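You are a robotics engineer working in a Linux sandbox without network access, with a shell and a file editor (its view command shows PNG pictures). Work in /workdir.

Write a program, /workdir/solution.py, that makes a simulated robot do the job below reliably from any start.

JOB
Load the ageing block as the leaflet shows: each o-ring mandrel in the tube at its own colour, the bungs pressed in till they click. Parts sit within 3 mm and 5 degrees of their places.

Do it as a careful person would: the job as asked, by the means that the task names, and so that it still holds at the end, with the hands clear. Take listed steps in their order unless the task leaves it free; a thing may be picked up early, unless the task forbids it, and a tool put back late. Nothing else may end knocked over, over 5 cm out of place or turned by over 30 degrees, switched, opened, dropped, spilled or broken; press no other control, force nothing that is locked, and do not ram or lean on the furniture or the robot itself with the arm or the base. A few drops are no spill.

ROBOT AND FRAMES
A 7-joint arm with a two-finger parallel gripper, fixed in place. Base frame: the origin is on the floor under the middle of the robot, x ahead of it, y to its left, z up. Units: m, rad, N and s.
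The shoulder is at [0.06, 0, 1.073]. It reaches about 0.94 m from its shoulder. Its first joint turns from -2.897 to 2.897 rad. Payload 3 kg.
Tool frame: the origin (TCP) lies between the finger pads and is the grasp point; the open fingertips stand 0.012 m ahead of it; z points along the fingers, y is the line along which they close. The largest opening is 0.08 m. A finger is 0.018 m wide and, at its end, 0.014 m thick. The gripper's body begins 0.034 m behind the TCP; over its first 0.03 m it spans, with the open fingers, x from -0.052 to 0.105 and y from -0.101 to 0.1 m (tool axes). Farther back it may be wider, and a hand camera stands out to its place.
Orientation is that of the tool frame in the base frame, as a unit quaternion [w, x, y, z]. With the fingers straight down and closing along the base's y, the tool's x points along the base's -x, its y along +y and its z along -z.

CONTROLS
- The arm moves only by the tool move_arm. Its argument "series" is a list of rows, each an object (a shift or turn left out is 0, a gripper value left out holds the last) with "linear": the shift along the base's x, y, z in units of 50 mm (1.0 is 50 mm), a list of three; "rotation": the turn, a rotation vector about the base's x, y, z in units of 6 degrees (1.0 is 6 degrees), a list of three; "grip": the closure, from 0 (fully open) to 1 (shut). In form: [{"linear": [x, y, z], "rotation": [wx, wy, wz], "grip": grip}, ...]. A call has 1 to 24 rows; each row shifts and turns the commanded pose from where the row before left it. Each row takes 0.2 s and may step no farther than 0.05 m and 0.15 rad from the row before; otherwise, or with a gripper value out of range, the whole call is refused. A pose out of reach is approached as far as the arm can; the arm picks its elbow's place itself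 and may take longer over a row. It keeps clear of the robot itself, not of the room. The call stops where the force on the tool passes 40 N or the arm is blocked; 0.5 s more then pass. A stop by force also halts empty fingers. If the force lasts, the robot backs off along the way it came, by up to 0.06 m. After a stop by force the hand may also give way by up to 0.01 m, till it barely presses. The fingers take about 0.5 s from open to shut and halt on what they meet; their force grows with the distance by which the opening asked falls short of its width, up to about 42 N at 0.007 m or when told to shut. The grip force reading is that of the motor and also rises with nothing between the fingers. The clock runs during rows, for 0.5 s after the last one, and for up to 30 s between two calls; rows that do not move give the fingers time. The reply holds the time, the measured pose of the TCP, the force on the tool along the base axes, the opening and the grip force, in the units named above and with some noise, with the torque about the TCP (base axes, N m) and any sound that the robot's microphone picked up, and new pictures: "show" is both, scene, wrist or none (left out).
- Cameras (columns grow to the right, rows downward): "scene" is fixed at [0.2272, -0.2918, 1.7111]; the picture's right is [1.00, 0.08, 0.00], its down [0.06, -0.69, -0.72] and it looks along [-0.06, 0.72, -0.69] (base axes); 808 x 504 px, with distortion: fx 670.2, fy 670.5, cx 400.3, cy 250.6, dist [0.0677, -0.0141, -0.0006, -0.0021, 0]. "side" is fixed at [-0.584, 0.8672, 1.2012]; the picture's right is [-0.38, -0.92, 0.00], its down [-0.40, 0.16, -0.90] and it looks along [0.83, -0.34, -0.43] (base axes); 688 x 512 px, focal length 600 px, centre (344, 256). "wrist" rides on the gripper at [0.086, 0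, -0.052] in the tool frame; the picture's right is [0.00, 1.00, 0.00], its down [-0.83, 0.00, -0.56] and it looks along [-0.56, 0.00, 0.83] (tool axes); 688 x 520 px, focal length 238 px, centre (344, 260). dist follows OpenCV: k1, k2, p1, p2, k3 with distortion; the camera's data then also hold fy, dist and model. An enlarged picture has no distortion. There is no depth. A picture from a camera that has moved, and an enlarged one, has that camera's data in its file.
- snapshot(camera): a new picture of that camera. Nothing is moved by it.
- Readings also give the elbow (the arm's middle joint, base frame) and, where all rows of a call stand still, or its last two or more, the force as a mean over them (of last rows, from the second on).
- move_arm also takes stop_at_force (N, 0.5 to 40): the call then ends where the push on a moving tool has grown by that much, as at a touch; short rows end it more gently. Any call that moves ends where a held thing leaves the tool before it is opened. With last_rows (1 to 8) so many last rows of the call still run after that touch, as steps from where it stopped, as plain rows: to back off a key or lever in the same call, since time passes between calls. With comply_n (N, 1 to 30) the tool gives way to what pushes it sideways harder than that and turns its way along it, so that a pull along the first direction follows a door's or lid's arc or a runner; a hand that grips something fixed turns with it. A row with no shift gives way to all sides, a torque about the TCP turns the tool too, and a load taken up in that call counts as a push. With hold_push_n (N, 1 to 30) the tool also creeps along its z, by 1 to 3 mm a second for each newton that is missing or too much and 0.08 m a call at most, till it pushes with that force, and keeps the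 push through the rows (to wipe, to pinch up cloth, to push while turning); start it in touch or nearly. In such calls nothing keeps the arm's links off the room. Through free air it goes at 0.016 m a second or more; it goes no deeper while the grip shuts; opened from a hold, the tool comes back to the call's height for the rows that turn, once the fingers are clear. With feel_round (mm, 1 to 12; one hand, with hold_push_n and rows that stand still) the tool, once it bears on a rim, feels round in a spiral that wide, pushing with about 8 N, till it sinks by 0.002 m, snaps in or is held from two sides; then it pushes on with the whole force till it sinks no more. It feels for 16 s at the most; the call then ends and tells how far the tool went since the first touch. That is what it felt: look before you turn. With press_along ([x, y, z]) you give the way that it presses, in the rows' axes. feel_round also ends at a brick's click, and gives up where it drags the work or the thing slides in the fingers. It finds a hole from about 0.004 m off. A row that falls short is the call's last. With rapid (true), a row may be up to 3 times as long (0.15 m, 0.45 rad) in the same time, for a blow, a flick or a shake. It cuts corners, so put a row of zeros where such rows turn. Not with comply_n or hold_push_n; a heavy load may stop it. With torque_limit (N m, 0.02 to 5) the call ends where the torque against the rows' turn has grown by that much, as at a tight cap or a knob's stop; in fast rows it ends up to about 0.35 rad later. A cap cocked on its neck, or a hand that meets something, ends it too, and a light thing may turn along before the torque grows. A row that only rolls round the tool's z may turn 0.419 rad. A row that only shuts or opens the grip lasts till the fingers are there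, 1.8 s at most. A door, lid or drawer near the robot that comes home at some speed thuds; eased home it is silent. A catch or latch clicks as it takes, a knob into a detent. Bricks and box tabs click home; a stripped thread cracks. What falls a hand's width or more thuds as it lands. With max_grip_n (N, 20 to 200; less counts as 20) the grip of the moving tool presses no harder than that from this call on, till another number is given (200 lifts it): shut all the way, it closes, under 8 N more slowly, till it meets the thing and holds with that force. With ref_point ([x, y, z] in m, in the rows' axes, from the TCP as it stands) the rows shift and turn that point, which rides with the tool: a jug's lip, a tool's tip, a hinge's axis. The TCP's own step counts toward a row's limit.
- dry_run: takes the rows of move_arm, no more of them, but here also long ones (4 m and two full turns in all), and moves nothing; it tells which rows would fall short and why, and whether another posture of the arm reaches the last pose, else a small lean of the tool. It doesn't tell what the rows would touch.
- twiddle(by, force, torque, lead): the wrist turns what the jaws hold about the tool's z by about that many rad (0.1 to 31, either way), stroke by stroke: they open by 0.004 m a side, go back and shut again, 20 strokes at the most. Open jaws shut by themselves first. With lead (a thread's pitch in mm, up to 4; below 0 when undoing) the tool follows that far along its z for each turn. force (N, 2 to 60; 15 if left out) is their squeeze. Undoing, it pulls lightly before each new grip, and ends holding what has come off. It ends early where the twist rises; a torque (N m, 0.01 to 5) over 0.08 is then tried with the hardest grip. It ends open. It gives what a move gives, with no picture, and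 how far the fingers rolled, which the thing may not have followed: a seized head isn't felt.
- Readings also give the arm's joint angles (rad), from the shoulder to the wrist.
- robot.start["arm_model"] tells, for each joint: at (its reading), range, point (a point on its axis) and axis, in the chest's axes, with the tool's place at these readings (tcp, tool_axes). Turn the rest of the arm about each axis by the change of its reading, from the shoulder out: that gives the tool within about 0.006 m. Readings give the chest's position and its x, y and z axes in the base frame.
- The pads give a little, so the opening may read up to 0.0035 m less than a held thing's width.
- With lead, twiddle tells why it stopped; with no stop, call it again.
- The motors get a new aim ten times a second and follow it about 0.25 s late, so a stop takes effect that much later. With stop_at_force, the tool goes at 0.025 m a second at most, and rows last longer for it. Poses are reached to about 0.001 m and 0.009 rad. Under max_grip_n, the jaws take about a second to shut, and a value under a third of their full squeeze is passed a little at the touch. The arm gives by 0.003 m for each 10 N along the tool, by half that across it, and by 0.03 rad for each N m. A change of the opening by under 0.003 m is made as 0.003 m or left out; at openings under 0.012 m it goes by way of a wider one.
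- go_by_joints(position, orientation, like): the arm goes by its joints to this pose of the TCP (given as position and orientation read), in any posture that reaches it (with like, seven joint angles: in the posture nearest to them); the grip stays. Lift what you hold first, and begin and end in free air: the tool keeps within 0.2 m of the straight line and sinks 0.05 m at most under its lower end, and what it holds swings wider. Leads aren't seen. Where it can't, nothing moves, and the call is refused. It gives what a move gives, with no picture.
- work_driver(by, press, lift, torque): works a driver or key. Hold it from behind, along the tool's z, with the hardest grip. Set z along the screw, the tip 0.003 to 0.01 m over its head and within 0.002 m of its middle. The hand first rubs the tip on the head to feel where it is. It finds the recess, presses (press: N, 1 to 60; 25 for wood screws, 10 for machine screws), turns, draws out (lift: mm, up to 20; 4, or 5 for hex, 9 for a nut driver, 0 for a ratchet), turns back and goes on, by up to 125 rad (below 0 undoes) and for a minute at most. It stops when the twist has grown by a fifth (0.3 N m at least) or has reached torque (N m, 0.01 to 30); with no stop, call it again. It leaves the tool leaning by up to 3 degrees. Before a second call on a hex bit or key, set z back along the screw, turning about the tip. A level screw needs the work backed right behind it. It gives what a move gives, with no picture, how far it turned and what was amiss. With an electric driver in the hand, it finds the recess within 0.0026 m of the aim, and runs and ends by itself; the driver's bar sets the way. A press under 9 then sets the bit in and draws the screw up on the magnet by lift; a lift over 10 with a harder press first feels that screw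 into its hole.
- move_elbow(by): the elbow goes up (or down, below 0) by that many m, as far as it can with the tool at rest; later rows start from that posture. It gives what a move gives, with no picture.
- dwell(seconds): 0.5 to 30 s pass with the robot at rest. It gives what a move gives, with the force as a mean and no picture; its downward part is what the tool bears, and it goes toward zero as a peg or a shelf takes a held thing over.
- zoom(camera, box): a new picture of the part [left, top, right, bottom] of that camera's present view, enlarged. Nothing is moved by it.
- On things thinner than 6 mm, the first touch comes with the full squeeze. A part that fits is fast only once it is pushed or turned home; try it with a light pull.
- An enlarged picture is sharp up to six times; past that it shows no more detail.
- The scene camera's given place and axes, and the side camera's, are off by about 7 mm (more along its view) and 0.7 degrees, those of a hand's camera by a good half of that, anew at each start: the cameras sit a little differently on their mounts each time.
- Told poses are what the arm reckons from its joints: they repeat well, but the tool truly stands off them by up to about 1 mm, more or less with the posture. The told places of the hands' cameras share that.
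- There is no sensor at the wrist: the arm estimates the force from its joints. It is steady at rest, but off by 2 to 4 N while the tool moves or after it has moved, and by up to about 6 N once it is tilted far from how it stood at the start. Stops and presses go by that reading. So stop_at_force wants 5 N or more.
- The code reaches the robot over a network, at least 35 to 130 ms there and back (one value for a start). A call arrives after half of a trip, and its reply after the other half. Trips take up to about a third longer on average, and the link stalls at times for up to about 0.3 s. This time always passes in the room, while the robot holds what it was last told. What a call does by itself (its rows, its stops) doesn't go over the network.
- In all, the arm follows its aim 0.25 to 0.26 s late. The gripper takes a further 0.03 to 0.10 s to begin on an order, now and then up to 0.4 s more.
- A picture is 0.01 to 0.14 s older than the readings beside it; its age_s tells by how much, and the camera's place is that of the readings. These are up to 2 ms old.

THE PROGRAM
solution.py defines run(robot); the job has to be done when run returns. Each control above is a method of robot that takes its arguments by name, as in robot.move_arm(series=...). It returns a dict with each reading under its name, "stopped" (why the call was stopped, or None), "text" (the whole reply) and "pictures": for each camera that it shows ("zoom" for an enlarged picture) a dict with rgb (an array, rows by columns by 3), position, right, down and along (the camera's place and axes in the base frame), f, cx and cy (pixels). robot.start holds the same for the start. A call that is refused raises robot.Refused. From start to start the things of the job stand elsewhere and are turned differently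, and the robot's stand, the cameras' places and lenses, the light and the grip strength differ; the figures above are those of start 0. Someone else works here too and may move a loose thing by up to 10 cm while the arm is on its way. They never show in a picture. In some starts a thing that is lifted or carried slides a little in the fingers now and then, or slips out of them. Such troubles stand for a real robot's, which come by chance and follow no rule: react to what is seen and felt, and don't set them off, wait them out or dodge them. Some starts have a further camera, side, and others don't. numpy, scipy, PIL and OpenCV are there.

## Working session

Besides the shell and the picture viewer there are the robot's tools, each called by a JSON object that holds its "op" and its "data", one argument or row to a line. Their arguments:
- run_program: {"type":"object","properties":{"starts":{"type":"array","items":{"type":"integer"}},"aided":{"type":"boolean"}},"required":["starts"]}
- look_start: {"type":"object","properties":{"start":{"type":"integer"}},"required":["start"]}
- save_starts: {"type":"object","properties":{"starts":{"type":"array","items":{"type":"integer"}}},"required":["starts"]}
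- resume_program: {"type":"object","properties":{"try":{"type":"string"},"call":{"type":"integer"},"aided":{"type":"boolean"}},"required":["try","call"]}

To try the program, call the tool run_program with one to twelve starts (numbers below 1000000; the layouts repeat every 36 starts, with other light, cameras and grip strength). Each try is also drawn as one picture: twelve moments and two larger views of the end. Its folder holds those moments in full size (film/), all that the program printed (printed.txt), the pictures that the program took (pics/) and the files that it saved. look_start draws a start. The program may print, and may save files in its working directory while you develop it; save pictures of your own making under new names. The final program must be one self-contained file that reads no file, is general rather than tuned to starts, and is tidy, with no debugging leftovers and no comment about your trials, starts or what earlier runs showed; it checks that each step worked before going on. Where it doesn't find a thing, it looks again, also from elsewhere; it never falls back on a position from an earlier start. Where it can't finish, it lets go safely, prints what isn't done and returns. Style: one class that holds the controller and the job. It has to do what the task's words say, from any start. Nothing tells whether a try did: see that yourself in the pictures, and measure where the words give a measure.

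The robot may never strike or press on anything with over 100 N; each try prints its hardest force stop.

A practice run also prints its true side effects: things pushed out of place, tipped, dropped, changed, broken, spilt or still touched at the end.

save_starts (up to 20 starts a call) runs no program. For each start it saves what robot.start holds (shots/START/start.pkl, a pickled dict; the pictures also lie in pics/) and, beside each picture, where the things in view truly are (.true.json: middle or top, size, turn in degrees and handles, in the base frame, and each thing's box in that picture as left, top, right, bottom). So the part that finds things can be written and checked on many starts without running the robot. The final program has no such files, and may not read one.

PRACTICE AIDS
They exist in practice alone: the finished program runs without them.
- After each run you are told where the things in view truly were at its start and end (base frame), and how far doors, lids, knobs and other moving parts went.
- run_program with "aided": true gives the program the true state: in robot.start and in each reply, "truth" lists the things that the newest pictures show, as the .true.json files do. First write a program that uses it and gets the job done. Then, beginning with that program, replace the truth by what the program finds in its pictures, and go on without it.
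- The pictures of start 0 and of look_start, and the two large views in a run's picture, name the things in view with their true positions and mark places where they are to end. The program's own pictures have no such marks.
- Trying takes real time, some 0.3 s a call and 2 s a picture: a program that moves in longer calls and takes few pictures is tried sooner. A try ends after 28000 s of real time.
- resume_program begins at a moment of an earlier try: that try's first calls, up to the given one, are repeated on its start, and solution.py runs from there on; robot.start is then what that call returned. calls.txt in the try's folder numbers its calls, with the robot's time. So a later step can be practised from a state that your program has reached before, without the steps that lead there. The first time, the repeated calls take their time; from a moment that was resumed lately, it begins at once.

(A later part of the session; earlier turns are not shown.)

```bash
cd /workdir && cat src/10_head* src/15_parts* src/50_spot*
```

```text
"""Loads the tube ageing block: tubes, mandrels by colour, bungs, vent pipes.

Everything is located with the hand camera, which is first calibrated on the block.
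Parts are found by their colours and measured by fitting their outlines to edges.
Grasps and paths are chosen against a model of the hand and of what stands on the bench.
A pose is a 4 x 4 matrix; a part's frame has its origin in the foot and z along its axis.
"""
import functools
import itertools
from types import SimpleNamespace as Record

import cv2
import numpy as np
from scipy.optimize import least_squares
from scipy.spatial.transform import Rotation

MM = 0.001
DEG = np.pi / 180
UP = np.array([0.0, 0.0, 1.0])

# The robot.
SHOULDER = np.array([0.06, 0.0, 1.073])
CAMERA_MOUNT = np.array([0.086, 0.0, -0.052])
FULL_OPENING = 80 * MM
FINGERTIP, FINGER_WIDTH = 12 * MM, 18 * MM
WRIST_BEHIND, WRIST_ASIDE = 0.207, 0.088
WRIST_NEAREST, WRIST_REACH = 0.213, 0.705
WRIST_RANGE = (-100 * DEG, 190 * DEG)
ROW_SHIFT, ROW_TURN = 35 * MM, 0.12
GRASP_GAP, TIGHT_GAP, RELEASE_GAP = 16 * MM, 5 * MM, 8 * MM
LEANS = np.array([0, 12, -12, 24, -24, 32, -32, 39, -39, 45, -45, 50, -50]) * DEG

# The bench's height only guides the first look; the views from above clear the leaflet by this height.
USUAL_BENCH_HEIGHT = 0.73
OVERHEAD = 0.31

# The block; its frame lies in the middle of its top, with x along the stations.
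STATIONS = ("red", "black", "blue", "green")
BLOCK_SIZE = np.array([240, 75, 55]) * MM
STATION_X = (np.arange(4) - 1.5) * 57.2 * MM
HOLE_Y, HOLE_RADIUS = 9 * MM, 16.8 * MM
PATCH_Y, PATCH_SIZE = -23.5 * MM, np.array([38, 19]) * MM

# The leaflet's face: width, length up the slope, lean from the vertical.
LEAFLET_WIDTH, LEAFLET_LENGTH, LEAFLET_LEAN = 0.425, 0.303, 30 * DEG

# Which way each material's logarithmic RGB differs from a neutral grey.
TINTS = {
    "red": (0.8, -0.35, -0.45),
    "green": (-0.45, 0.8, -0.35),
    "blue": (-0.7, 0.0, 0.7),
    "black": (-0.4, -0.4, -0.4),
    "rubber": (0.6, 0.2, -0.8),
    "glass": (-0.8, 0.55, 0.25),
    "band": (0.5, 0.0, -0.5),
    "plain": (0.0, 0.0, 0.0),
}

# Colours as they differ from the bench's: brightness, red over green, yellow over blue; and their spread.
SHADE_AXES = np.array([[1 / 3, 1 / 3, 1 / 3], [1, -1, 0], [0.5, 0.5, -1]], np.float32)
SHADES = {
    "bench": ((-0.05, 0.0, 0.0), (0.2, 0.035, 0.045)),
    "card": ((-0.2, 0.075, 0.135), (0.5, 0.04, 0.055)),
    "slate": ((-0.6, 0.02, 0.04), (0.3, 0.04, 0.045)),
    "glass": ((-0.55, -0.16, 0.02), (0.4, 0.07, 0.08)),
    "rubber": ((-0.25, 0.18, 0.44), (0.35, 0.08, 0.14)),
    "red": ((-0.8, 0.65, 0.52), (0.7, 0.25, 0.22)),
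    "green": ((-0.9, -0.35, 0.2), (0.6, 0.17, 0.11)),
    "blue": ((-0.8, -0.22, -0.43), (0.6, 0.14, 0.2)),
    "black": ((-1.6, 0.05, 0.06), (0.55, 0.1, 0.1)),
}

# The square holders of tubes and pipes, each with four holes; `floor` is the height of a part's foot in a hole.
HOLDERS = {
    "tube": Record(width=110 * MM, pitch=62 * MM, floor=4 * MM),
    "pipe": Record(width=70 * MM, pitch=46 * MM, floor=5 * MM),
}
HOLDER_HEIGHT = 22 * MM

# The grid on which views of the bench are compared, and that of the places where a lost part is looked for.
CELL, SEARCH_PITCH = 3 * MM, 0.17

# The sideways nudges to try in setting a part in, along the tool's x and y.
NUDGES = np.array([(0, 0), (0, 0), (2, 0), (-2, 0), (0, 2), (0, -2), (4, 0), (-4, 0)]) * MM

# The tilt from which a part is too far from upright to go in.
ASKEW = 8 * DEG

# How far a bung is twisted, and how high over its seat; then each push's forces, and how far it goes on after them.
TWIST, TWIST_HEIGHT = 85 * DEG, 6 * MM
PUSHES = (((16, 25), 0.0), ((16, 25, 30), 0.0), ((16, 25, 30), 2 * MM), ((16, 25, 30), 3.5 * MM))

# The share of its width that a bung keeps where it gives in the grip.
BUNG_SQUASH = 0.81


def o_ring(height):
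    """Profile corners of one ring on a mandrel, and of the stem above it."""
    corners = [(9 + 2.4 * np.sin(angle), height - 2.4 * np.cos(angle), "own") for angle in np.arange(-1, 8) * 30 * DEG]
    return [(6.8, height - 1, "own"), *corners, (6.8, height + 1, "plain")]


# The parts are turned shapes, listed in the leaflet's order. A profile runs from the foot to the top:
# radius and height in mm, and the material from there on ("own" is a mandrel's colour).
# hold, width: how far from the foot the fingers take it, and how wide it is there.
# entry, seat: over the block's top, the rim that the foot passes and where the foot ends up.
# body, core: heights at which its shade shows, and within what radius.
# falls: the tilts in degrees at which it may lie. rights: those from which it stands up when let go.
# askew: the tilt up to which it may get stuck in its opening.
KINDS = {
    "tube": Record(
        profile=[(0, 0, "glass"), (14, 0, "glass"), (15, 1.5, "glass"), (15, 73, "band"), (15, 79, "glass"),
                 (15, 85, "glass"), (0, 85, "glass")],
        length=85 * MM, radius=15 * MM, hold=76 * MM, width=30 * MM, entry=0.0, seat=-40 * MM,
        shade="glass", body=np.array([12, 30, 48, 66]) * MM, core=12 * MM,
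        falls=(90, 180), rights=(0,), askew=30),
    "mandrel": Record(
        profile=[(0, 0, "plain"), (11, 0, "plain"), (12, 1, "plain"), (12, 4.5, "plain"), (6.8, 4.5, "plain"),
                 *o_ring(14.5), *o_ring(26.5), *o_ring(38.5), (6.8, 48, "own"), (6.95, 48.2, "own"),
                 (6.95, 63, "own"), (6.05, 64, "own"), (0, 64, "own")],
        length=64 * MM, radius=12 * MM, hold=62 * MM, width=14 * MM, entry=45 * MM, seat=-36 * MM,
        shade=None, body=np.array([27, 39, 52, 62]) * MM, core=6 * MM,
        falls=(91, 180), rights=(0,), askew=0),
    "bung": Record(
        profile=[(0, 0, "rubber"), (11, 0, "rubber"), (12.7, 6, "rubber"), (12.7, 12.5, "rubber"),
                 (16.5, 12.5, "rubber"), (16.5, 23, "rubber"), (15.6, 24, "rubber"), (5.65, 24, "rubber"),
                 (4.4, 20, "rubber"), (4.4, 5, "rubber"), (0, 5, "rubber")],
        length=24 * MM, radius=16.5 * MM, hold=22 * MM, width=33 * MM, entry=45 * MM, seat=33 * MM,
        shade="rubber", body=np.array([22]) * MM, core=15 * MM,
        falls=(90, 70, 180), rights=(0, 10, 20), askew=55),
    "pipe": Record(
        profile=[(0, 0, "plain"), (3.2, 0, "plain"), (4, 1.2, "plain"), (4, 17, "plain"), (7, 17, "plain"),
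                 (7, 28, "plain"), (4, 28, "plain"), (4, 62, "plain"), (2.9, 62, "black"), (2.9, 50, "black"),
                 (0, 50, "black")],
        length=62 * MM, radius=7 * MM, hold=52 * MM, width=8 * MM, entry=57 * MM, seat=40 * MM,
        shade="slate", body=np.array([23, 40, 55]) * MM, core=4 * MM,
        falls=(93, 82), rights=(), askew=36),
}

# The least edge support for a part seen from afar, in a search, from close by and in its seat;
# and by how much another pose in the fingers has to fit better to count as a slide.
SURE = {
    "tube": Record(afar=0.3, found=0.27, close=0.28, seated=0.3, slid=0.1),
    "mandrel": Record(afar=0.5, found=0.4, close=0.45, seated=0.27, slid=0.06),
    "bung": Record(afar=0.66, found=0.52, close=0.55, seated=0.5, slid=0.15),
    "pipe": Record(afar=0.36, found=0.42, close=0.5, seated=0.45, slid=0.1),
}
def block_box(pose):
    return make_box(pose, BLOCK_SIZE * [-0.5, -0.5, -1], BLOCK_SIZE * [0.5, 0.5, 0])


def leaflet_box(x, y, yaw, bench):
    """The leaflet's face, by the middle of its lower edge and the way it looks."""
    pose = make_pose([x, y, bench], UP * yaw) @ make_pose([0, 0, 0], [0, -LEAFLET_LEAN, 0])
    return make_box(pose, [-3 * MM, -LEAFLET_WIDTH / 2, 0], [0, LEAFLET_WIDTH / 2, LEAFLET_LENGTH])


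def holder_box(kind, pose):
    half = HOLDERS[kind].width / 2
    return make_box(pose, [-half, -half, 0], [half, half, HOLDER_HEIGHT])


def holder_holes(kind, height):
    return lattice(*[np.array([-0.5, 0.5]) * HOLDERS[kind].pitch] * 2, [height])


def box_distance(box, points):
    local = apply(np.linalg.inv(box.pose), points)
    return np.linalg.norm(local - np.clip(local, box.low, box.high), axis=-1)


def open_pixels(view, boxes):
    """A mask of the picture: one where neither the hand nor one of the boxes shows."""
    height, width = view.log.shape[:2]
    pixels = lattice(np.arange(0, height, 4), np.arange(0, width, 4))[:, ::-1] + 1.5
    ends = view.eye + np.c_[(pixels - view.centre) / view.focal, np.ones(len(pixels))] @ view.axes
    covered = hidden_by_hand(view, ends)
    for box in boxes:
        covered |= hidden_by(view, box, ends)
    mask = (~covered).reshape(-1, (width + 3) // 4).astype(np.float32)
    return cv2.resize(mask, None, fx=4, fy=4)[:height, :width]


def bench_colour(views, block):
    """The colour of the bench: the palest and bluest of what lies round the block."""
    points = apply(block, lattice(span(0.2, 0.01), span(0.12, 0.01), [-BLOCK_SIZE[2]]))
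    colours = []
    for view in views:
        pixels = project(view, points)
        colours.append(sample(view.log, pixels)[sample(open_pixels(view, [block_box(block)]), pixels) > 0.99])
    colours = np.concatenate(colours)
    paleness = colours @ SHADE_AXES.T @ [1, -3, -3]
    return np.median(colours[paleness > np.percentile(paleness, 60)], axis=0)


def shade_map(view, bench, name):
    """How much each pixel is of the named shade, from 0 to 1."""
    middle, spread = (np.array(values, np.float32) for values in SHADES[name])
    off = ((cv2.GaussianBlur(view.log, (0, 0), 0.8) - bench) @ SHADE_AXES.T - middle) / spread
    return 1 / (1 + np.einsum("...c,...c", off, off) ** 2 / 2)


def spot_leaflet(views, bench, block):
    """The leaflet's face, found by the step from card to anything else along its outline."""
    height = block[2, 3] - BLOCK_SIZE[2]
    masks = [open_pixels(view, [block_box(block)]) for view in views]
    layers = [np.dstack([shade_map(view, bench, "card") * mask, mask]) for view, mask in zip(views, masks)]
    across, upward = np.linspace(-0.47, 0.47, 10) * LEAFLET_WIDTH, np.linspace(0.05, 0.95, 6) * LEAFLET_LENGTH
    sides = [(lattice([0], across, [0]), -UP), (lattice([0], across, [LEAFLET_LENGTH]), UP)]
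    sides += [(lattice([0], [side * LEAFLET_WIDTH / 2], upward), [0, side, 0]) for side in (-1, 1)]
    best = np.array([*block[:2, 3] + heading(bearing(block[:3, 3]))[:2] * 0.1, bearing(block[:3, 3]) + np.pi])
    for reach, step, swing in ((0.3, 20 * MM, 75 * DEG), (24 * MM, 6 * MM, 9 * DEG), (6 * MM, 2 * MM, 2 * DEG)):
        border = [np.vstack([points + side * 0.8 * step * np.array(out) for points, out in sides]) for side in (-1, 1)]
        places = lattice(span(reach, step), span(reach, step), [0])
        scores = {}
        for yaw in best[2] + span(swing, step / 0.2):
            points = apply(leaflet_box(*best[:2], yaw, height).pose, np.array(border)) + places[:, None, None]
            steps = 0
            for view, layer in zip(views, layers):
                inside, outside = sample(layer, project(view, points)).transpose(1, 0, 2, 3)
                steps = steps + (inside[..., 0] * outside[..., 1] - outside[..., 0] * inside[..., 1]).mean(1)
            scores[(*best[:2] + places[steps.argmax(), :2], yaw)] = steps.max()
        best = np.array(max(scores, key=scores.get))
    return leaflet_box(*best, height)


def make_chart(views, bench, middle, reach, height, boxes):
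    """Views of the bench, to be laid over one another on a grid; what the boxes hide doesn't count."""
    steps = span(reach, CELL)
    return Record(views=views, bench=bench, cells=lattice(steps, steps, [0]).reshape(len(steps), -1, 3)
                  + [*middle[:2], height], masks=[open_pixels(view, boxes) for view in views])


def agreement(chart, name, heights):
    """For each cell, how well all views show a shade at these heights over it."""
    total, weight = 0.0, 1e-6
    for view, mask in zip(chart.views, chart.masks):
        layer = np.dstack([np.log(shade_map(view, chart.bench, name) + 0.3) * mask, mask])
        for height in heights:
            values = sample(layer, project(view, chart.cells + UP * height))
            total, weight = total + values[..., 0], weight + values[..., 1]
    return (np.exp(total / weight) - 0.3) * ramp(weight / len(heights), 0.2, 0.8)


def stands_out(level, distance, radius, rim):
    """A map's mean where `distance` is under the radius, less its mean in a rim round that."""
    inside, around = distance <= radius, (distance > radius + CELL) & (distance <= radius + CELL + rim)
    return cv2.filter2D(level.astype(np.float32), -1, inside / inside.sum() - around / around.sum())


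def confirm(views, edges_in, pose, pivot, sweep):
    """The twist of a pose that the edges in all views bear out best: (pose, edge support)."""
    poses = shifted(pose, pivot, sweep)
    total, weight = 0.0, 1e-6
    for view in views:
        edges = edges_in(view)
        if len(edges.points) >= 10:
            share = edges.weight.sum() / np.linalg.norm(pivot - view.eye) ** 2
            sparse = some_edges(edges, slice(None, None, len(edges.points) // 120 + 1))
            total, weight = total + share * edge_support(view, sparse, poses, 1 * MM), weight + share
    support = np.broadcast_to(total / weight, len(poses))
    return poses[support.argmax()], support.max()


def confirm_part(views, part, reach, floor=0.0, rise=0.0):
    """Moves a part to where the views show it best, and notes their support as its score."""
    turns = span(12 * DEG * is_lying(part.pose), 4 * DEG)
    sweep = lattice(span(reach, 1.5 * MM), span(reach, 1.5 * MM), span(rise, 2 * MM), [0], [0], turns)
    part.pose, part.score = confirm(views, lambda view: visible_edges(view, part, part.pose, floor), part.pose,
                                    middle_of(part), sweep)
    return part


def spot_standing(chart, kind, colour):
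    """The upright parts of a kind that the views suggest by their shade, each with its edge support."""
    model = KINDS[kind]
    level = agreement(chart, colour or model.shade, model.body)
    score = stands_out(level, np.hypot(*np.meshgrid(span(0.04, CELL), span(0.04, CELL))), model.core, 9 * MM)
    parts = [make_part(kind, make_pose(chart.cells[i, j]), colour) for i, j in peaks(score, 0.07, 5)[:14]]
    return [confirm_part(chart.views, part, 21 * MM if kind == "tube" else 9 * MM) for part in parts]


def spot_fallen(chart, kind, colour, is_free):
    """The fallen parts of a kind that the views suggest at points that are free, each with its edge support."""
    model = KINDS[kind]
    level = agreement(chart, colour or model.shade, [model.radius])
    x, y = np.meshgrid(span(0.07, CELL), span(0.07, CELL), indexing="ij")
    yaws, half = np.arange(0, 180, 10) * DEG, max(model.length / 2 - model.core, 0)
    distances = [np.hypot(np.maximum(np.abs(x * np.cos(yaw) + y * np.sin(yaw)) - half, 0),
                          y * np.cos(yaw) - x * np.sin(yaw)) for yaw in yaws]
    scores = np.array([stands_out(level, distance, model.core, 9 * MM) for distance in distances])
    parts = []
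    for i, j in [cell for cell in peaks(scores.max(0), 0.05, 6)[:40] if is_free(chart.cells[tuple(cell)])][:5]:
        turns = yaws[scores[:, i, j].argmax()] + np.arange(0, 360, 180 if half else 24) * DEG
        for tilt in model.falls:
            for yaw in turns[: 1 if tilt == 180 else None]:
                part = make_part(kind, rest_pose(kind, chart.cells[i, j], tilt * DEG, yaw), colour)
                parts.append(confirm_part(chart.views, part, 12 * MM if half else 6 * MM))
    return parts


def scan_lying(chart, kind, colour, is_free):
    """The lying parts of a kind that their outlines in a small chart's first view suggest, each with its support."""
    view, point = chart.views[0], chart.cells.mean((0, 1))
    steps, yaws = span(np.ptp(chart.cells[..., 0]) / 2, 2 * MM), np.arange(0, 360, 6) * DEG
    sweep, supports = lattice(steps, steps, *[[0.0]] * 4), []
    for yaw in yaws:
        pose = rest_pose(kind, point, 90 * DEG, yaw)
        edges = shown_edges(make_part(kind, pose, colour), pose, apply(np.linalg.inv(pose), point + UP * OVERHEAD))
        sparse = some_edges(edges, slice(None, None, len(edges.points) // 60 + 1))
        supports.append(edge_support(view, sparse, shifted(pose, point, sweep), 1 * MM))
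    places, best = point + sweep[:, :3], np.argmax(supports, axis=0)
    score = np.max(supports, axis=0) * sample(chart.masks[0], project(view, places + UP * KINDS[kind].radius))
    found = [i * len(steps) + j for i, j in peaks(score.reshape(len(steps), -1), 0.15, 4)]
    poses = [rest_pose(kind, places[index], KINDS[kind].falls[0] * DEG, yaws[best[index]] + turn)
             for index in [index for index in found if is_free(places[index])][:8] for turn in (0, np.pi)]
    return [confirm_part(chart.views, make_part(kind, pose, colour), 9 * MM) for pose in poses]


def leaning(views, part, level):
    """A lying part as it would be with one end or the other propped up, each with its edge support."""
    point = np.array([*middle_of(part)[:2], level])
    poses = [rest_pose(part.kind, point, tilt * DEG, yaw_of(part.pose) + turn)
             for tilt in (55, 67, 79, 101, 113, 125) for turn in (0, np.pi)]
    return [confirm_part(views, make_part(part.kind, pose, part.colour), 12 * MM) for pose in poses]


def spot_askew(views, kind, entry):
    """The likeliest pose of a part that stands high or askew in an opening, as a part with its edge support."""
    model, parts = KINDS[kind], []
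    sunk = (model.entry - model.seat) / 2
    step = 3.5 * MM / (model.length - sunk)
    for x, y in lattice(*[span(model.askew * DEG, step)] * 2):
        if np.hypot(x, y) < model.askew * DEG:
            pose = make_pose(entry, UP * np.arctan2(y, x)) @ make_pose([0, 0, 0], [0, np.hypot(x, y), 0])
            parts.append(confirm_part(views, make_part(kind, pose @ make_pose(-UP * sunk)), 4.5 * MM, entry[2], sunk))
    parts = sorted(parts, key=lambda part: -part.score)[:5]
    for part in parts:
        fit_in_space(views, part, entry[2], standing=False)
    return max(parts, key=lambda part: part.score)


def holder_edges(kind):
    """The border of a holder's top, and the holes for tubes."""
    holes = holder_holes(kind, HOLDER_HEIGHT) if kind == "tube" else []
    return join_edges([rectangle_edges(UP * HOLDER_HEIGHT, [HOLDERS[kind].width] * 2, 14, np.zeros(3), 1.0)]
                      + [hole_edges(middle, 16 * MM, 12, 1.0) for middle in holes])


def spot_holder(chart, kind, former, may_stand):
    """The holder for a kind of part, where it was before or at a point where it may stand; or None."""
    level = agreement(chart, "slate", [HOLDER_HEIGHT])
    x, y = np.meshgrid(span(0.1, CELL), span(0.1, CELL), indexing="ij")
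    yaws = np.arange(0, 90, 5) * DEG
    distances = [np.maximum(np.abs(x * np.cos(yaw) + y * np.sin(yaw)), np.abs(y * np.cos(yaw) - x * np.sin(yaw)))
                 for yaw in yaws]
    scores = np.array([stands_out(level, distance, HOLDERS[kind].width / 2, 12 * MM) for distance in distances])
    cells = [(i, j) for i, j in peaks(scores.max(0), 0.1, 8) if may_stand(chart.cells[i, j])][:8]
    starts = [make_pose(chart.cells[i, j], UP * yaws[scores[:, i, j].argmax()]) for i, j in cells]
    edges = holder_edges(kind)

    def fit(start, reach):
        sweep = lattice(span(reach, 2 * MM), span(reach, 2 * MM), [0], [0], [0], span(12 * DEG, 3 * DEG))
        return confirm(chart.views, functools.partial(unhidden, edges=edges, pose=start), start, start[:3, 3], sweep)

    for reach in (12 * MM, 36 * MM):
        fits = [fit(start, reach) for start in starts + ([former.pose] if former else [])]
        pose, _ = best_fit([(None, 0.5)] + [each for each in fits if may_stand(each[0][:3, 3])])
        if pose is not None:
            return holder_box(kind, pose)
    return None
```

```bash
cd /workdir && sed -n 1,420p src/60_ctrl.py
```

```text
class BlockLoader:
    """Drives the arm and does the job. A step that goes wrong raises RuntimeError and is tried anew."""

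    def __init__(self, robot):
        self.robot = robot
        self.snapped = False
        self.note(robot.start)
        self.camera_axes = make_view(robot.start["pictures"]["wrist"]).axes @ self.tool[:3, :3]
        self.mount = np.zeros(6)
        self.bench, self.bench_colour = USUAL_BENCH_HEIGHT, None
        self.block = self.leaflet = None
        self.holders, self.parts, self.bench_spots = {}, [], None
        self.held = self.grip = self.lost_at = None
        self.leads, self.dead_ends, self.doubted, self.beyond_reach = [], [], [], []
        self.clicked = set()

    # Moving

    def note(self, reply):
        """Takes over the readings of a reply."""
        w, x, y, z = reply["orientation"]
        self.tool = make_pose(reply["position"], Rotation.from_quat([x, y, z, w]).as_matrix())
        self.opening, self.joints = reply["grip_width"], reply["joint angles"]
        self.snapped |= any(sound in str(reply.get("heard")) for sound in ("snap", "click"))
        return reply

    def follow(self, poses, opening=None, from_row=0, **options):
        """Takes the tool through the poses; returns why it was stopped, if it was."""
        rows = rows_along(self.tool, poses)
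        if opening is not None:
            rows[from_row]["grip"] = max(0.0, 1 - opening / FULL_OPENING)
        for first in range(0, len(rows), 24):
            stopped = self.note(self.robot.move_arm(series=rows[first: first + 24], **options))["stopped"]
            if self.held and ("left the tool" in str(stopped) or self.opening < 0.5 * KINDS[self.held.kind].width):
                kind, self.held, self.lost_at = self.held.kind, None, self.tool[:3, 3]
                raise RuntimeError(f"the {kind} slipped out of the fingers")
            if stopped:
                return stopped
        return None

    def glide(self, poses, opening=None, from_row=0):
        """Moves through free air and comes to rest. High up, an arm that is blocked by its own body stretches out."""
        stopped = self.follow(poses + poses[-1:] * 2, opening, from_row)
        if "near the robot" in str(stopped) and self.tool[2, 3] > self.bench + 0.2:
            outward = make_pose(heading(bearing(self.tool[:3, 3])) * 50 * MM)
            self.follow(line(self.tool, outward @ self.tool, 10 * MM), stop_at_force=8)
        if stopped:
            raise RuntimeError(stopped)

    def settle(self, goal):
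        """Goes straight to a nearby pose, and corrects what the arm falls short by."""
        for _ in range(3):
            self.glide(line(self.tool, goal, 10 * MM))
            if np.linalg.norm((self.tool - goal)[:2, 3]) < 0.6 * MM:
                break
        if np.linalg.norm((self.tool - goal)[:3, 3]) > 6 * MM:
            raise RuntimeError("the arm fell short")

    def rise(self, height):
        self.glide(line(self.tool, raised(self.tool, height), 12 * MM))

    def lower(self, depth, step):
        """Goes straight down till the tool touches something; returns whether it did."""
        return bool(self.follow(line(self.tool, raised(self.tool, -depth), step), stop_at_force=8))

    def lean_on(self, force):
        """Pushes straight down with a force for a moment, giving way to what pushes sideways."""
        self.follow([self.tool] * 6, hold_push_n=force, comply_n=2, press_along=[0, 0, -1])

    def push(self, forces, further=0.0):
        """Pushes with one force after the other, and then some way further, till something clicks; then eases off."""
        for force in forces:
            if not self.snapped:
                self.lean_on(force)
        if further and not self.snapped:
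            self.follow(line(self.tool, raised(self.tool, -further), 1 * MM) + [raised(self.tool, -further)] * 2)
        self.lean_on(5)
        self.rise(2.5 * MM)

    def set_fingers(self, opening):
        """Opens or shuts the fingers, a second time if a stop by force has halted them."""
        if self.follow([self.tool], opening):
            self.follow([self.tool], opening)

    def obstacles(self, without=()):
        """Points on everything that is known to stand on the bench."""
        groups = [np.zeros((0, 3))]
        if self.leaflet:
            groups += [box_points(self.leaflet, 15 * MM, 5 * MM), box_points(block_box(self.block), 9 * MM)]
        groups += [box_points(holder, 9 * MM, 1 * MM) for holder in self.holders.values()]
        groups += [apply(part.pose, hull_points(part.kind)) for part in self.parts
                   if not any(part is other for other in without)]
        return np.concatenate(groups)

    def travel(self, goal, opening=None):
        """Goes up, across at the least height at which the way is clear, and down to the goal."""
        obstacles, opening = self.obstacles(), None if self.held else opening

        def is_clear(tool):
            boxes = [hand_box(tool, max(self.opening, opening or 0))]
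            boxes += [part_box(self.held.kind, tool @ self.grip)] if self.held else []
            return all(min(clearance(box, obstacles), height_over(box, self.bench)) > 12 * MM for box in boxes)

        for height in max(self.tool[2, 3], goal[2, 3]) + np.arange(0, 0.4, 0.015):
            start, end = (raised(pose, height - pose[2, 3]) for pose in (self.tool, goal))
            if all(map(is_clear, arc(start, end, 10 * MM))):
                break
        rise = line(self.tool, start, 25 * MM) + [start]
        self.glide(rise + arc(start, end, ROW_SHIFT) + [end] + line(end, goal, 25 * MM), opening, len(rise))
        if abs(self.joints[2]) > 0.35 and abs(self.joints[1]) > 0.2:
            self.note(self.robot.move_elbow(by=0.1))

    def can_reach(self, poses):
        """Whether the arm can go to these poses, one after the other."""
        way = []
        for start, goal in zip([self.tool] + poses, poses):
            way += arc(start, goal, 0.15)[::-1][::6][::-1]
        return "every row is in reach" in self.robot.dry_run(series=rows_along(self.tool, way)[:24])["text"]

    # Looking

    def view_of(self, picture):
        view = hand_view(picture, self.tool, self.opening, self.mount)
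        if self.held and self.held.kind != "tube":
            view.screens = [part_box(self.held.kind, self.tool @ self.grip)]
        return view

    def look(self):
        return self.view_of(self.robot.snapshot(camera="wrist")["pictures"]["wrist"])

    def zoom(self, middle, radius):
        """An enlarged picture of what lies within a radius of a point."""
        picture = self.robot.start["pictures"]["wrist"]
        local = self.camera_axes @ (apply(np.linalg.inv(self.tool), middle) - CAMERA_MOUNT - self.mount[:3])
        size, scale = np.array(picture["rgb"].shape[1::-1]), picture["f"] / max(local[2], 0.02)
        half = min(scale * radius, size[1] / 2)
        pixel = np.clip([picture["cx"], picture["cy"]] + scale * local[:2], half, size - half)
        reply = self.robot.zoom(camera="wrist", box=[int(round(edge)) for edge in (*pixel - half, *pixel + half)])
        return self.view_of(reply["pictures"]["zoom"])

    def go_over(self, angle, radius):
        """Takes the hand high over the bench, to a bearing and distance from the shoulder."""
        position = SHOULDER * [1, 1, 0] + heading(angle) * np.clip(radius, 0.34, 0.74) + UP * (self.bench + OVERHEAD)
        self.travel(facing(position), FULL_OPENING)

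    def look_from(self, angle, radius):
        self.go_over(angle, radius)
        return self.look()

    def circle(self, point):
        """Takes the camera round a point over the block, close by; yields at each stop."""
        obstacles = self.obstacles()
        for turn in np.array([0, 65, -65]) * DEG:
            goals = [facing(point + UP * height, turn, lean * DEG) for height in (0.11, 0.15, 0.2) for lean in (5, 25)]
            goal = next((goal for goal in goals if pose_cost(goal, FULL_OPENING, obstacles, self.bench) < np.inf), None)
            if goal is not None:
                self.travel(goal, FULL_OPENING)
                yield

    def find_block(self, use_hints):
        """Looks where the fixed cameras suggest the block, then all round the robot, till enough views agree on it."""
        top = self.bench + BLOCK_SIZE[2]
        hints = [spot_block(make_view(picture), top) for picture in self.robot.start["pictures"].values()]
        finds = sorted((hint for hint in hints if use_hints and hint[0] > 0.4), key=lambda hint: -hint[0])
        places = [polar(pose[:3, 3]) for _, pose in finds]
        places += [(angle * DEG, 0.55) for angle in (20, 50, 80, 0, -25, -55, -85)]
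        for place in places:
            likeness, pose = spot_block(self.look_from(*place), top)
            if likeness > 0.2:
                finds.append((likeness, pose))
                if sum(share for share, other in finds if np.linalg.norm((pose - other)[:3, 3]) < 50 * MM
                       and pose[:3, 0] @ other[:3, 0] > np.cos(15 * DEG)) > 0.65:
                    self.block = pose
                    return
        raise RuntimeError("the block is nowhere to be seen")

    def tour(self, swing):
        """Views of the bench from a near and a far arc."""
        angle, radius = polar(self.block[:3, 3])
        near, far = np.clip(radius - 0.2, 0.36, 0.44), radius + 0.03
        side = 1 if bearing(self.tool[:3, 3]) > angle else -1
        return [self.look_from(angle + side * share * swing, distance)
                for distance, share in ((near, 1), (near, 0), (near, -1), (far, -0.8), (far, 0), (far, 0.8))]

    def calibrate_camera(self, wide_views):
        """Measures the block from several sides, and with that how the camera sits on the hand.

        Wide views, which have the block off their middle, tell how the camera is rolled.
        """
        middle, outward = self.block[:3, 3], heading(bearing(self.block[:3, 3]))
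        close_views = []
        for turn, lean, back, height in ((0, 0, 30, 170), (70, 0, 50, 150), (0, 25, 80, 150), (-70, 0, 50, 150),
                                         (0, -15, 30, 140)):
            goal = facing(middle - outward * back * MM + UP * height * MM, turn * DEG, lean * DEG)
            if pose_cost(goal, FULL_OPENING, self.obstacles(), self.bench) < np.inf:
                self.travel(goal)
                close_views.append(self.zoom(middle, 0.105))
        close, wide = (block_sightings(views, self.block) for views in (close_views, wide_views))
        if len(close) < 3:
            raise RuntimeError("the block can't be measured")
        views, poses = zip(*close, *wide)
        mount, block = calibrate(views, poses)
        supports = [edge_support(view, unhidden(view, block_edges(), block), block[None], 0.25 * MM) for view in views]
        if np.min(supports) < 0.5:
            raise RuntimeError("the views of the block don't agree")
        self.mount, self.block, self.bench = mount, block, block[2, 3] - BLOCK_SIZE[2]

    def loaded(self, kind=None, station=None):
        return [part for part in self.parts if part.station is not None
                and kind in (None, part.kind) and station in (None, part.station)]

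    def solids(self):
        return [block_box(self.block), *self.holders.values()]

    def block_bounds(self):
        """A box round the block with all that is in it."""
        box = block_box(self.block)
        box.high[2] = max([top_of(part)[2] - self.block[2, 3] for part in self.loaded()], default=0.0)
        return box

    def fit_loaded_block(self, view, pose, reach):
        """The block's pose near a given one, from what the parts in it leave to be seen."""
        move = pose @ np.linalg.inv(self.block)
        screens = [part_box(part.kind, move @ part.pose) for part in self.loaded() if part.kind != "tube"]
        view = Record(**{**vars(view), "screens": view.screens + screens})
        return fit_block(view, pose, reach, [station for station in range(4) if not self.loaded("tube", station)])

    def measure_block(self, view):
        """Follows the block, with what is in it, if it has been moved; returns whether the view shows it."""
        pose, support = self.fit_loaded_block(view, self.block, 4 * MM)
        if support < 0.55:
            likeness, spotted = spot_block(view, self.block[2, 3])
            if likeness > 0.2:
                pose, support = self.fit_loaded_block(view, spotted, 10 * MM)
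        if support < 0.55:
            return False
        for part in self.loaded():
            part.pose = pose @ np.linalg.inv(self.block) @ part.pose
        self.block = pose
        return True

    def read_bench(self, views):
        """Finds the leaflet, the holders and the standing parts in the views; notes leads to the other parts."""
        views = sorted(views, key=lambda view: np.linalg.norm(view.eye - self.block[:3, 3]))
        further = (self.look() for _ in self.circle(self.block[:3, 3] + UP * 0.06))
        if not any(map(self.measure_block, itertools.chain(views, further))):
            raise RuntimeError("the block is no longer to be seen")
        self.leaflet = spot_leaflet(views, self.bench_colour, self.block)
        screens = [self.block_bounds(), self.leaflet]
        chart = make_chart(views, self.bench_colour, self.block[:3, 3], 0.6, self.bench, screens)
        loose, self.parts = [part for part in self.parts if part.station is None], self.loaded()
        self.find_holders(chart)
        standing = [part for sort in self.missing() for part in self.spot_upright(chart, *sort)]
        standing += [confirm_part(views, part, 3 * MM) for part in loose if tilt_of(part.pose) > 10 * DEG]
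        self.adopt(part for part in standing
                   if part.score > SURE[part.kind].afar and not self.is_dead_end(middle_of(part)))
        fallen = [part for sort in self.missing() for part in spot_fallen(chart, *sort, self.is_free)]
        self.leads = sorted(standing + fallen, key=lambda part: -part.score / SURE[part.kind].close)

    def find_holders(self, chart):
        former, self.holders = self.holders, {}

        def may_stand(point):
            return self.is_in_area(point) and all(box_distance(box, point) > 25 * MM for box in self.holders.values())

        for kind in HOLDERS:
            holder = spot_holder(chart, kind, former.get(kind), may_stand) or former.get(kind)
            if holder:
                self.holders[kind] = holder

    def search(self, attempt):
        """Looks closely where a part was lost, at the best leads and round about, till no part is missing.

        Each attempt takes the next few places of a grid that spreads from there over the work area.
        """
        leads = (middle_of(lead) for lead in self.leads if (lead.kind, lead.colour) in self.missing()
                 and self.is_free(middle_of(lead)) and not self.is_dead_end(middle_of(lead)))
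        middle = self.block[:3, 3] if self.lost_at is None else self.lost_at
        steps = lattice(*[span(1.0, SEARCH_PITCH)] * 2) @ heading(np.array([0, 60]) * DEG)
        grid = [middle + step for step in sorted(steps, key=np.linalg.norm)[1:] if self.is_in_area(middle + step)]
        around = grid[6 * (attempt - 1): 6 * attempt] or grid[: 6 * bool(attempt)]
        for place in itertools.chain([middle], itertools.islice(leads, 3), around, [self.block[:3, 3]]):
            if not self.missing():
                break
            self.dead_ends = [other for other in self.dead_ends if np.linalg.norm((other - place)[:2]) > 50 * MM]
            if not self.inspect(np.array([*place[:2], self.bench])):
                self.dead_ends.append(place)

    def is_dead_end(self, point):
        return any(np.linalg.norm((point - other)[:2]) < 25 * MM for other in self.dead_ends)

    def inspect(self, point):
        """Looks for missing parts in enlarged pictures of the bench round a point; returns whether it found one."""
        views, count, (angle, radius) = [], len(self.parts), polar(point)
        for aside, ahead in ((0.0, 0.06), (0.16, -0.04), (0.0, -0.14), (-0.16, -0.04)):
            self.go_over(angle + aside / radius, radius + ahead)
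            views.append(self.zoom(point + UP * 20 * MM, 0.115))
            views[-1].screens += self.solids()
        for sort in self.missing():
            self.adopt(part for part in self.spot_closely(views, point, *sort) if part.score > SURE[part.kind].found)
        return len(self.parts) > count

    def spot_closely(self, views, point, kind, colour):
        """The parts of a sort that close views suggest: upright, lying, leaning, on top of things or stuck askew."""
        spot_lying = scan_lying if kind == "pipe" else spot_fallen
        chart = make_chart(views, self.bench_colour, point, 0.12, self.bench, [self.leaflet, self.block_bounds()])
        parts = self.spot_upright(chart, kind, colour) + spot_lying(chart, kind, colour, self.is_free)
        lying = sorted((part for part in parts if is_lying(part.pose)), key=lambda part: -part.score)
        for box in self.solids():
            for part in [part for part in lying if box_distance(box, middle_of(part)) < KINDS[kind].length / 2][:4:2]:
                parts += leaning(views, part, self.bench)
            if box_distance(box, point) < 0.12:
                chart = make_chart(views, self.bench_colour, point, 0.12, apply(box.pose, box.high)[2], [self.leaflet])
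                parts += spot_lying(chart, kind, colour, lambda cell: box_distance(box, cell) < 1 * MM)
                parts += [part for part in spot_standing(chart, kind, colour)
                          if box_distance(box, part.pose[:3, 3]) < 1 * MM]
        parts = sorted((part for part in parts if self.is_free(middle_of(part))), key=lambda part: -part.score)[:12]
        for part in parts:
            fit_in_space(views, part, self.floor_of(part), standing=not is_lying(part.pose))
        if KINDS[kind].askew and kind in self.holders:
            parts += [spot_askew(views, kind, hole)
                      for hole in apply(self.holders[kind].pose, holder_holes(kind, HOLDER_HEIGHT))
                      if np.linalg.norm(hole - point) < 0.11 and self.is_free(hole + UP * 10 * MM)]
        return parts

    def missing(self):
        """The sorts, each a kind and a colour, of which not all parts are known and at hand."""
        at_hand = [part for part in self.parts if not is_among(middle_of(part), self.beyond_reach, 15 * MM)]
        known = [(part.kind, part.colour) for part in at_hand + [self.held] * bool(self.held)]
        sorts = [(kind, colour) for kind in KINDS for colour in (STATIONS if kind == "mandrel" else [None])]
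        return [sort for sort in sorts if known.count(sort) < (1 if sort[1] else 4)]

    def spot_upright(self, chart, kind, colour):
        """The upright parts of a sort that a chart's views suggest. A pipe stands nowhere but in its holder."""
        parts = []
        if kind != "pipe":
            parts += [part for part in spot_standing(chart, kind, colour) if not self.floor_of(part)]
        if kind in self.holders:
            feet = apply(self.holders[kind].pose, holder_holes(kind, HOLDERS[kind].floor))
            parts += [confirm_part(chart.views, make_part(kind, make_pose(foot)), 4.5 * MM, self.bench + HOLDER_HEIGHT)
                      for foot in feet]
        return parts

    def is_in_area(self, point):
        """Whether a point lies on the part of the bench where the work is; nothing is known of the room beyond."""
        spots, margin = (self.block[None, :3, 3], 0.5) if self.bench_spots is None else (self.bench_spots, 0.2)
        return np.linalg.norm((spots - point)[:, :2], axis=1).min() < margin

    def is_free(self, point):
        """Whether a point is in the work area, and no known thing is there."""
        return (self.is_in_area(point) and stretch(facing(point)) < WRIST_REACH + 0.17
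                and all(box_distance(box, point) > 2 * MM for box in (*self.solids(), self.leaflet))
                and all(box_distance(part_box(part.kind, part.pose), point).min() > 3 * MM for part in self.parts))

    def adopt(self, candidates):
        """Adds the best of the candidates to the known parts, as long as such parts are missing."""
        for part in sorted(candidates, key=lambda part: -part.score):
            if (part.kind, part.colour) in self.missing() and self.is_free(middle_of(part)):
                self.parts.append(part)

    def forget(self, part):
        self.parts = [other for other in self.parts if other is not part]

    def floor_of(self, part):
        """The height up to which a part is hidden in its holder; zero outside one."""
        holder = self.holders.get(part.kind)
        inside = holder and tilt_of(part.pose) < 10 * DEG and box_distance(holder, axis_point(part, 5 * MM)) < 1 * MM
        return self.bench + HOLDER_HEIGHT if inside else 0.0

    def get_bearings(self, attempt):
        """Finds the block, calibrates the camera on it and maps the bench."""
        self.find_block(use_hints=attempt < 2)
        views = self.tour((30 + 8 * attempt) * DEG)
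        self.bench_colour = bench_colour(views, self.block)
        self.leaflet = spot_leaflet(views, self.bench_colour, self.block)
        self.calibrate_camera(views)
        for view in views:
            aim_view(view, self.mount)
        self.read_bench(views)
        self.search(0)
        feet = np.array([[*pose[:2, 3], self.bench] for pose in [self.block] + [part.pose for part in self.parts]])
        self.bench_spots = (feet[:, None] + feet).reshape(-1, 3) / 2

    def check_bench(self, view):
        """Raises where the view shows bare bench in the place of a known thing, once for each place."""
        bare = shade_map(view, self.bench_colour, "bench") * open_pixels(view, [self.block_bounds(), self.leaflet])
        middle = lattice(*[[-10 * MM, 10 * MM]] * 2, [HOLDER_HEIGHT])
        things = [(f"{kind} holder", apply(box.pose, middle)) for kind, box in self.holders.items()]
        things += [(part.kind, core_points(part)) for part in self.parts
                   if part.station is None and part.kind != "pipe"]
        for name, points in things:
            if (np.linalg.norm(points[0] - view.eye) < 0.4 and sample(bare, project(view, points)).mean() > 0.6
                    and not is_among(points[0], self.doubted, 10 * MM)):
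                self.doubted.append(points[0])
                raise RuntimeError(f"a {name} isn't where it was")

    def measure(self, part, reach, share):
        """Measures a part from close by; returns whether it has at least that share of its usual edge support."""
        view = self.zoom(middle_of(part), KINDS[part.kind].length / 2 + 20 * MM)
        if part.station is None:
            view.screens = self.solids()
            pose, support = fit_resting(view, part, reach, self.floor_of(part), 0.7 * MM)
        else:
            pose, support = fit_seated(view, part, self.block, 0.9 * MM)
        if support < share * SURE[part.kind].close:
            return False
        part.pose = pose
        return True

    def zoom_on_seat(self, kind, station):
        return self.zoom(self.seat(kind, station) + UP * (KINDS[kind].length - 20 * MM), 45 * MM)

    def is_seated(self, view, kind, station):
        """Whether a view shows a part in its place; if so it is taken as loaded.

        A bung counts as soon as it stands in the tube's mouth, but is home only once it has clicked.
        """
        model, proud = KINDS[kind], 6 * MM * (kind == "bung" and station not in self.clicked)
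        part = make_part(kind, make_pose(self.seat(kind, station) + UP * proud), colour_for(kind, station))
        pose, support = fit_seated(view, part, self.block, 2 * MM + proud)
```

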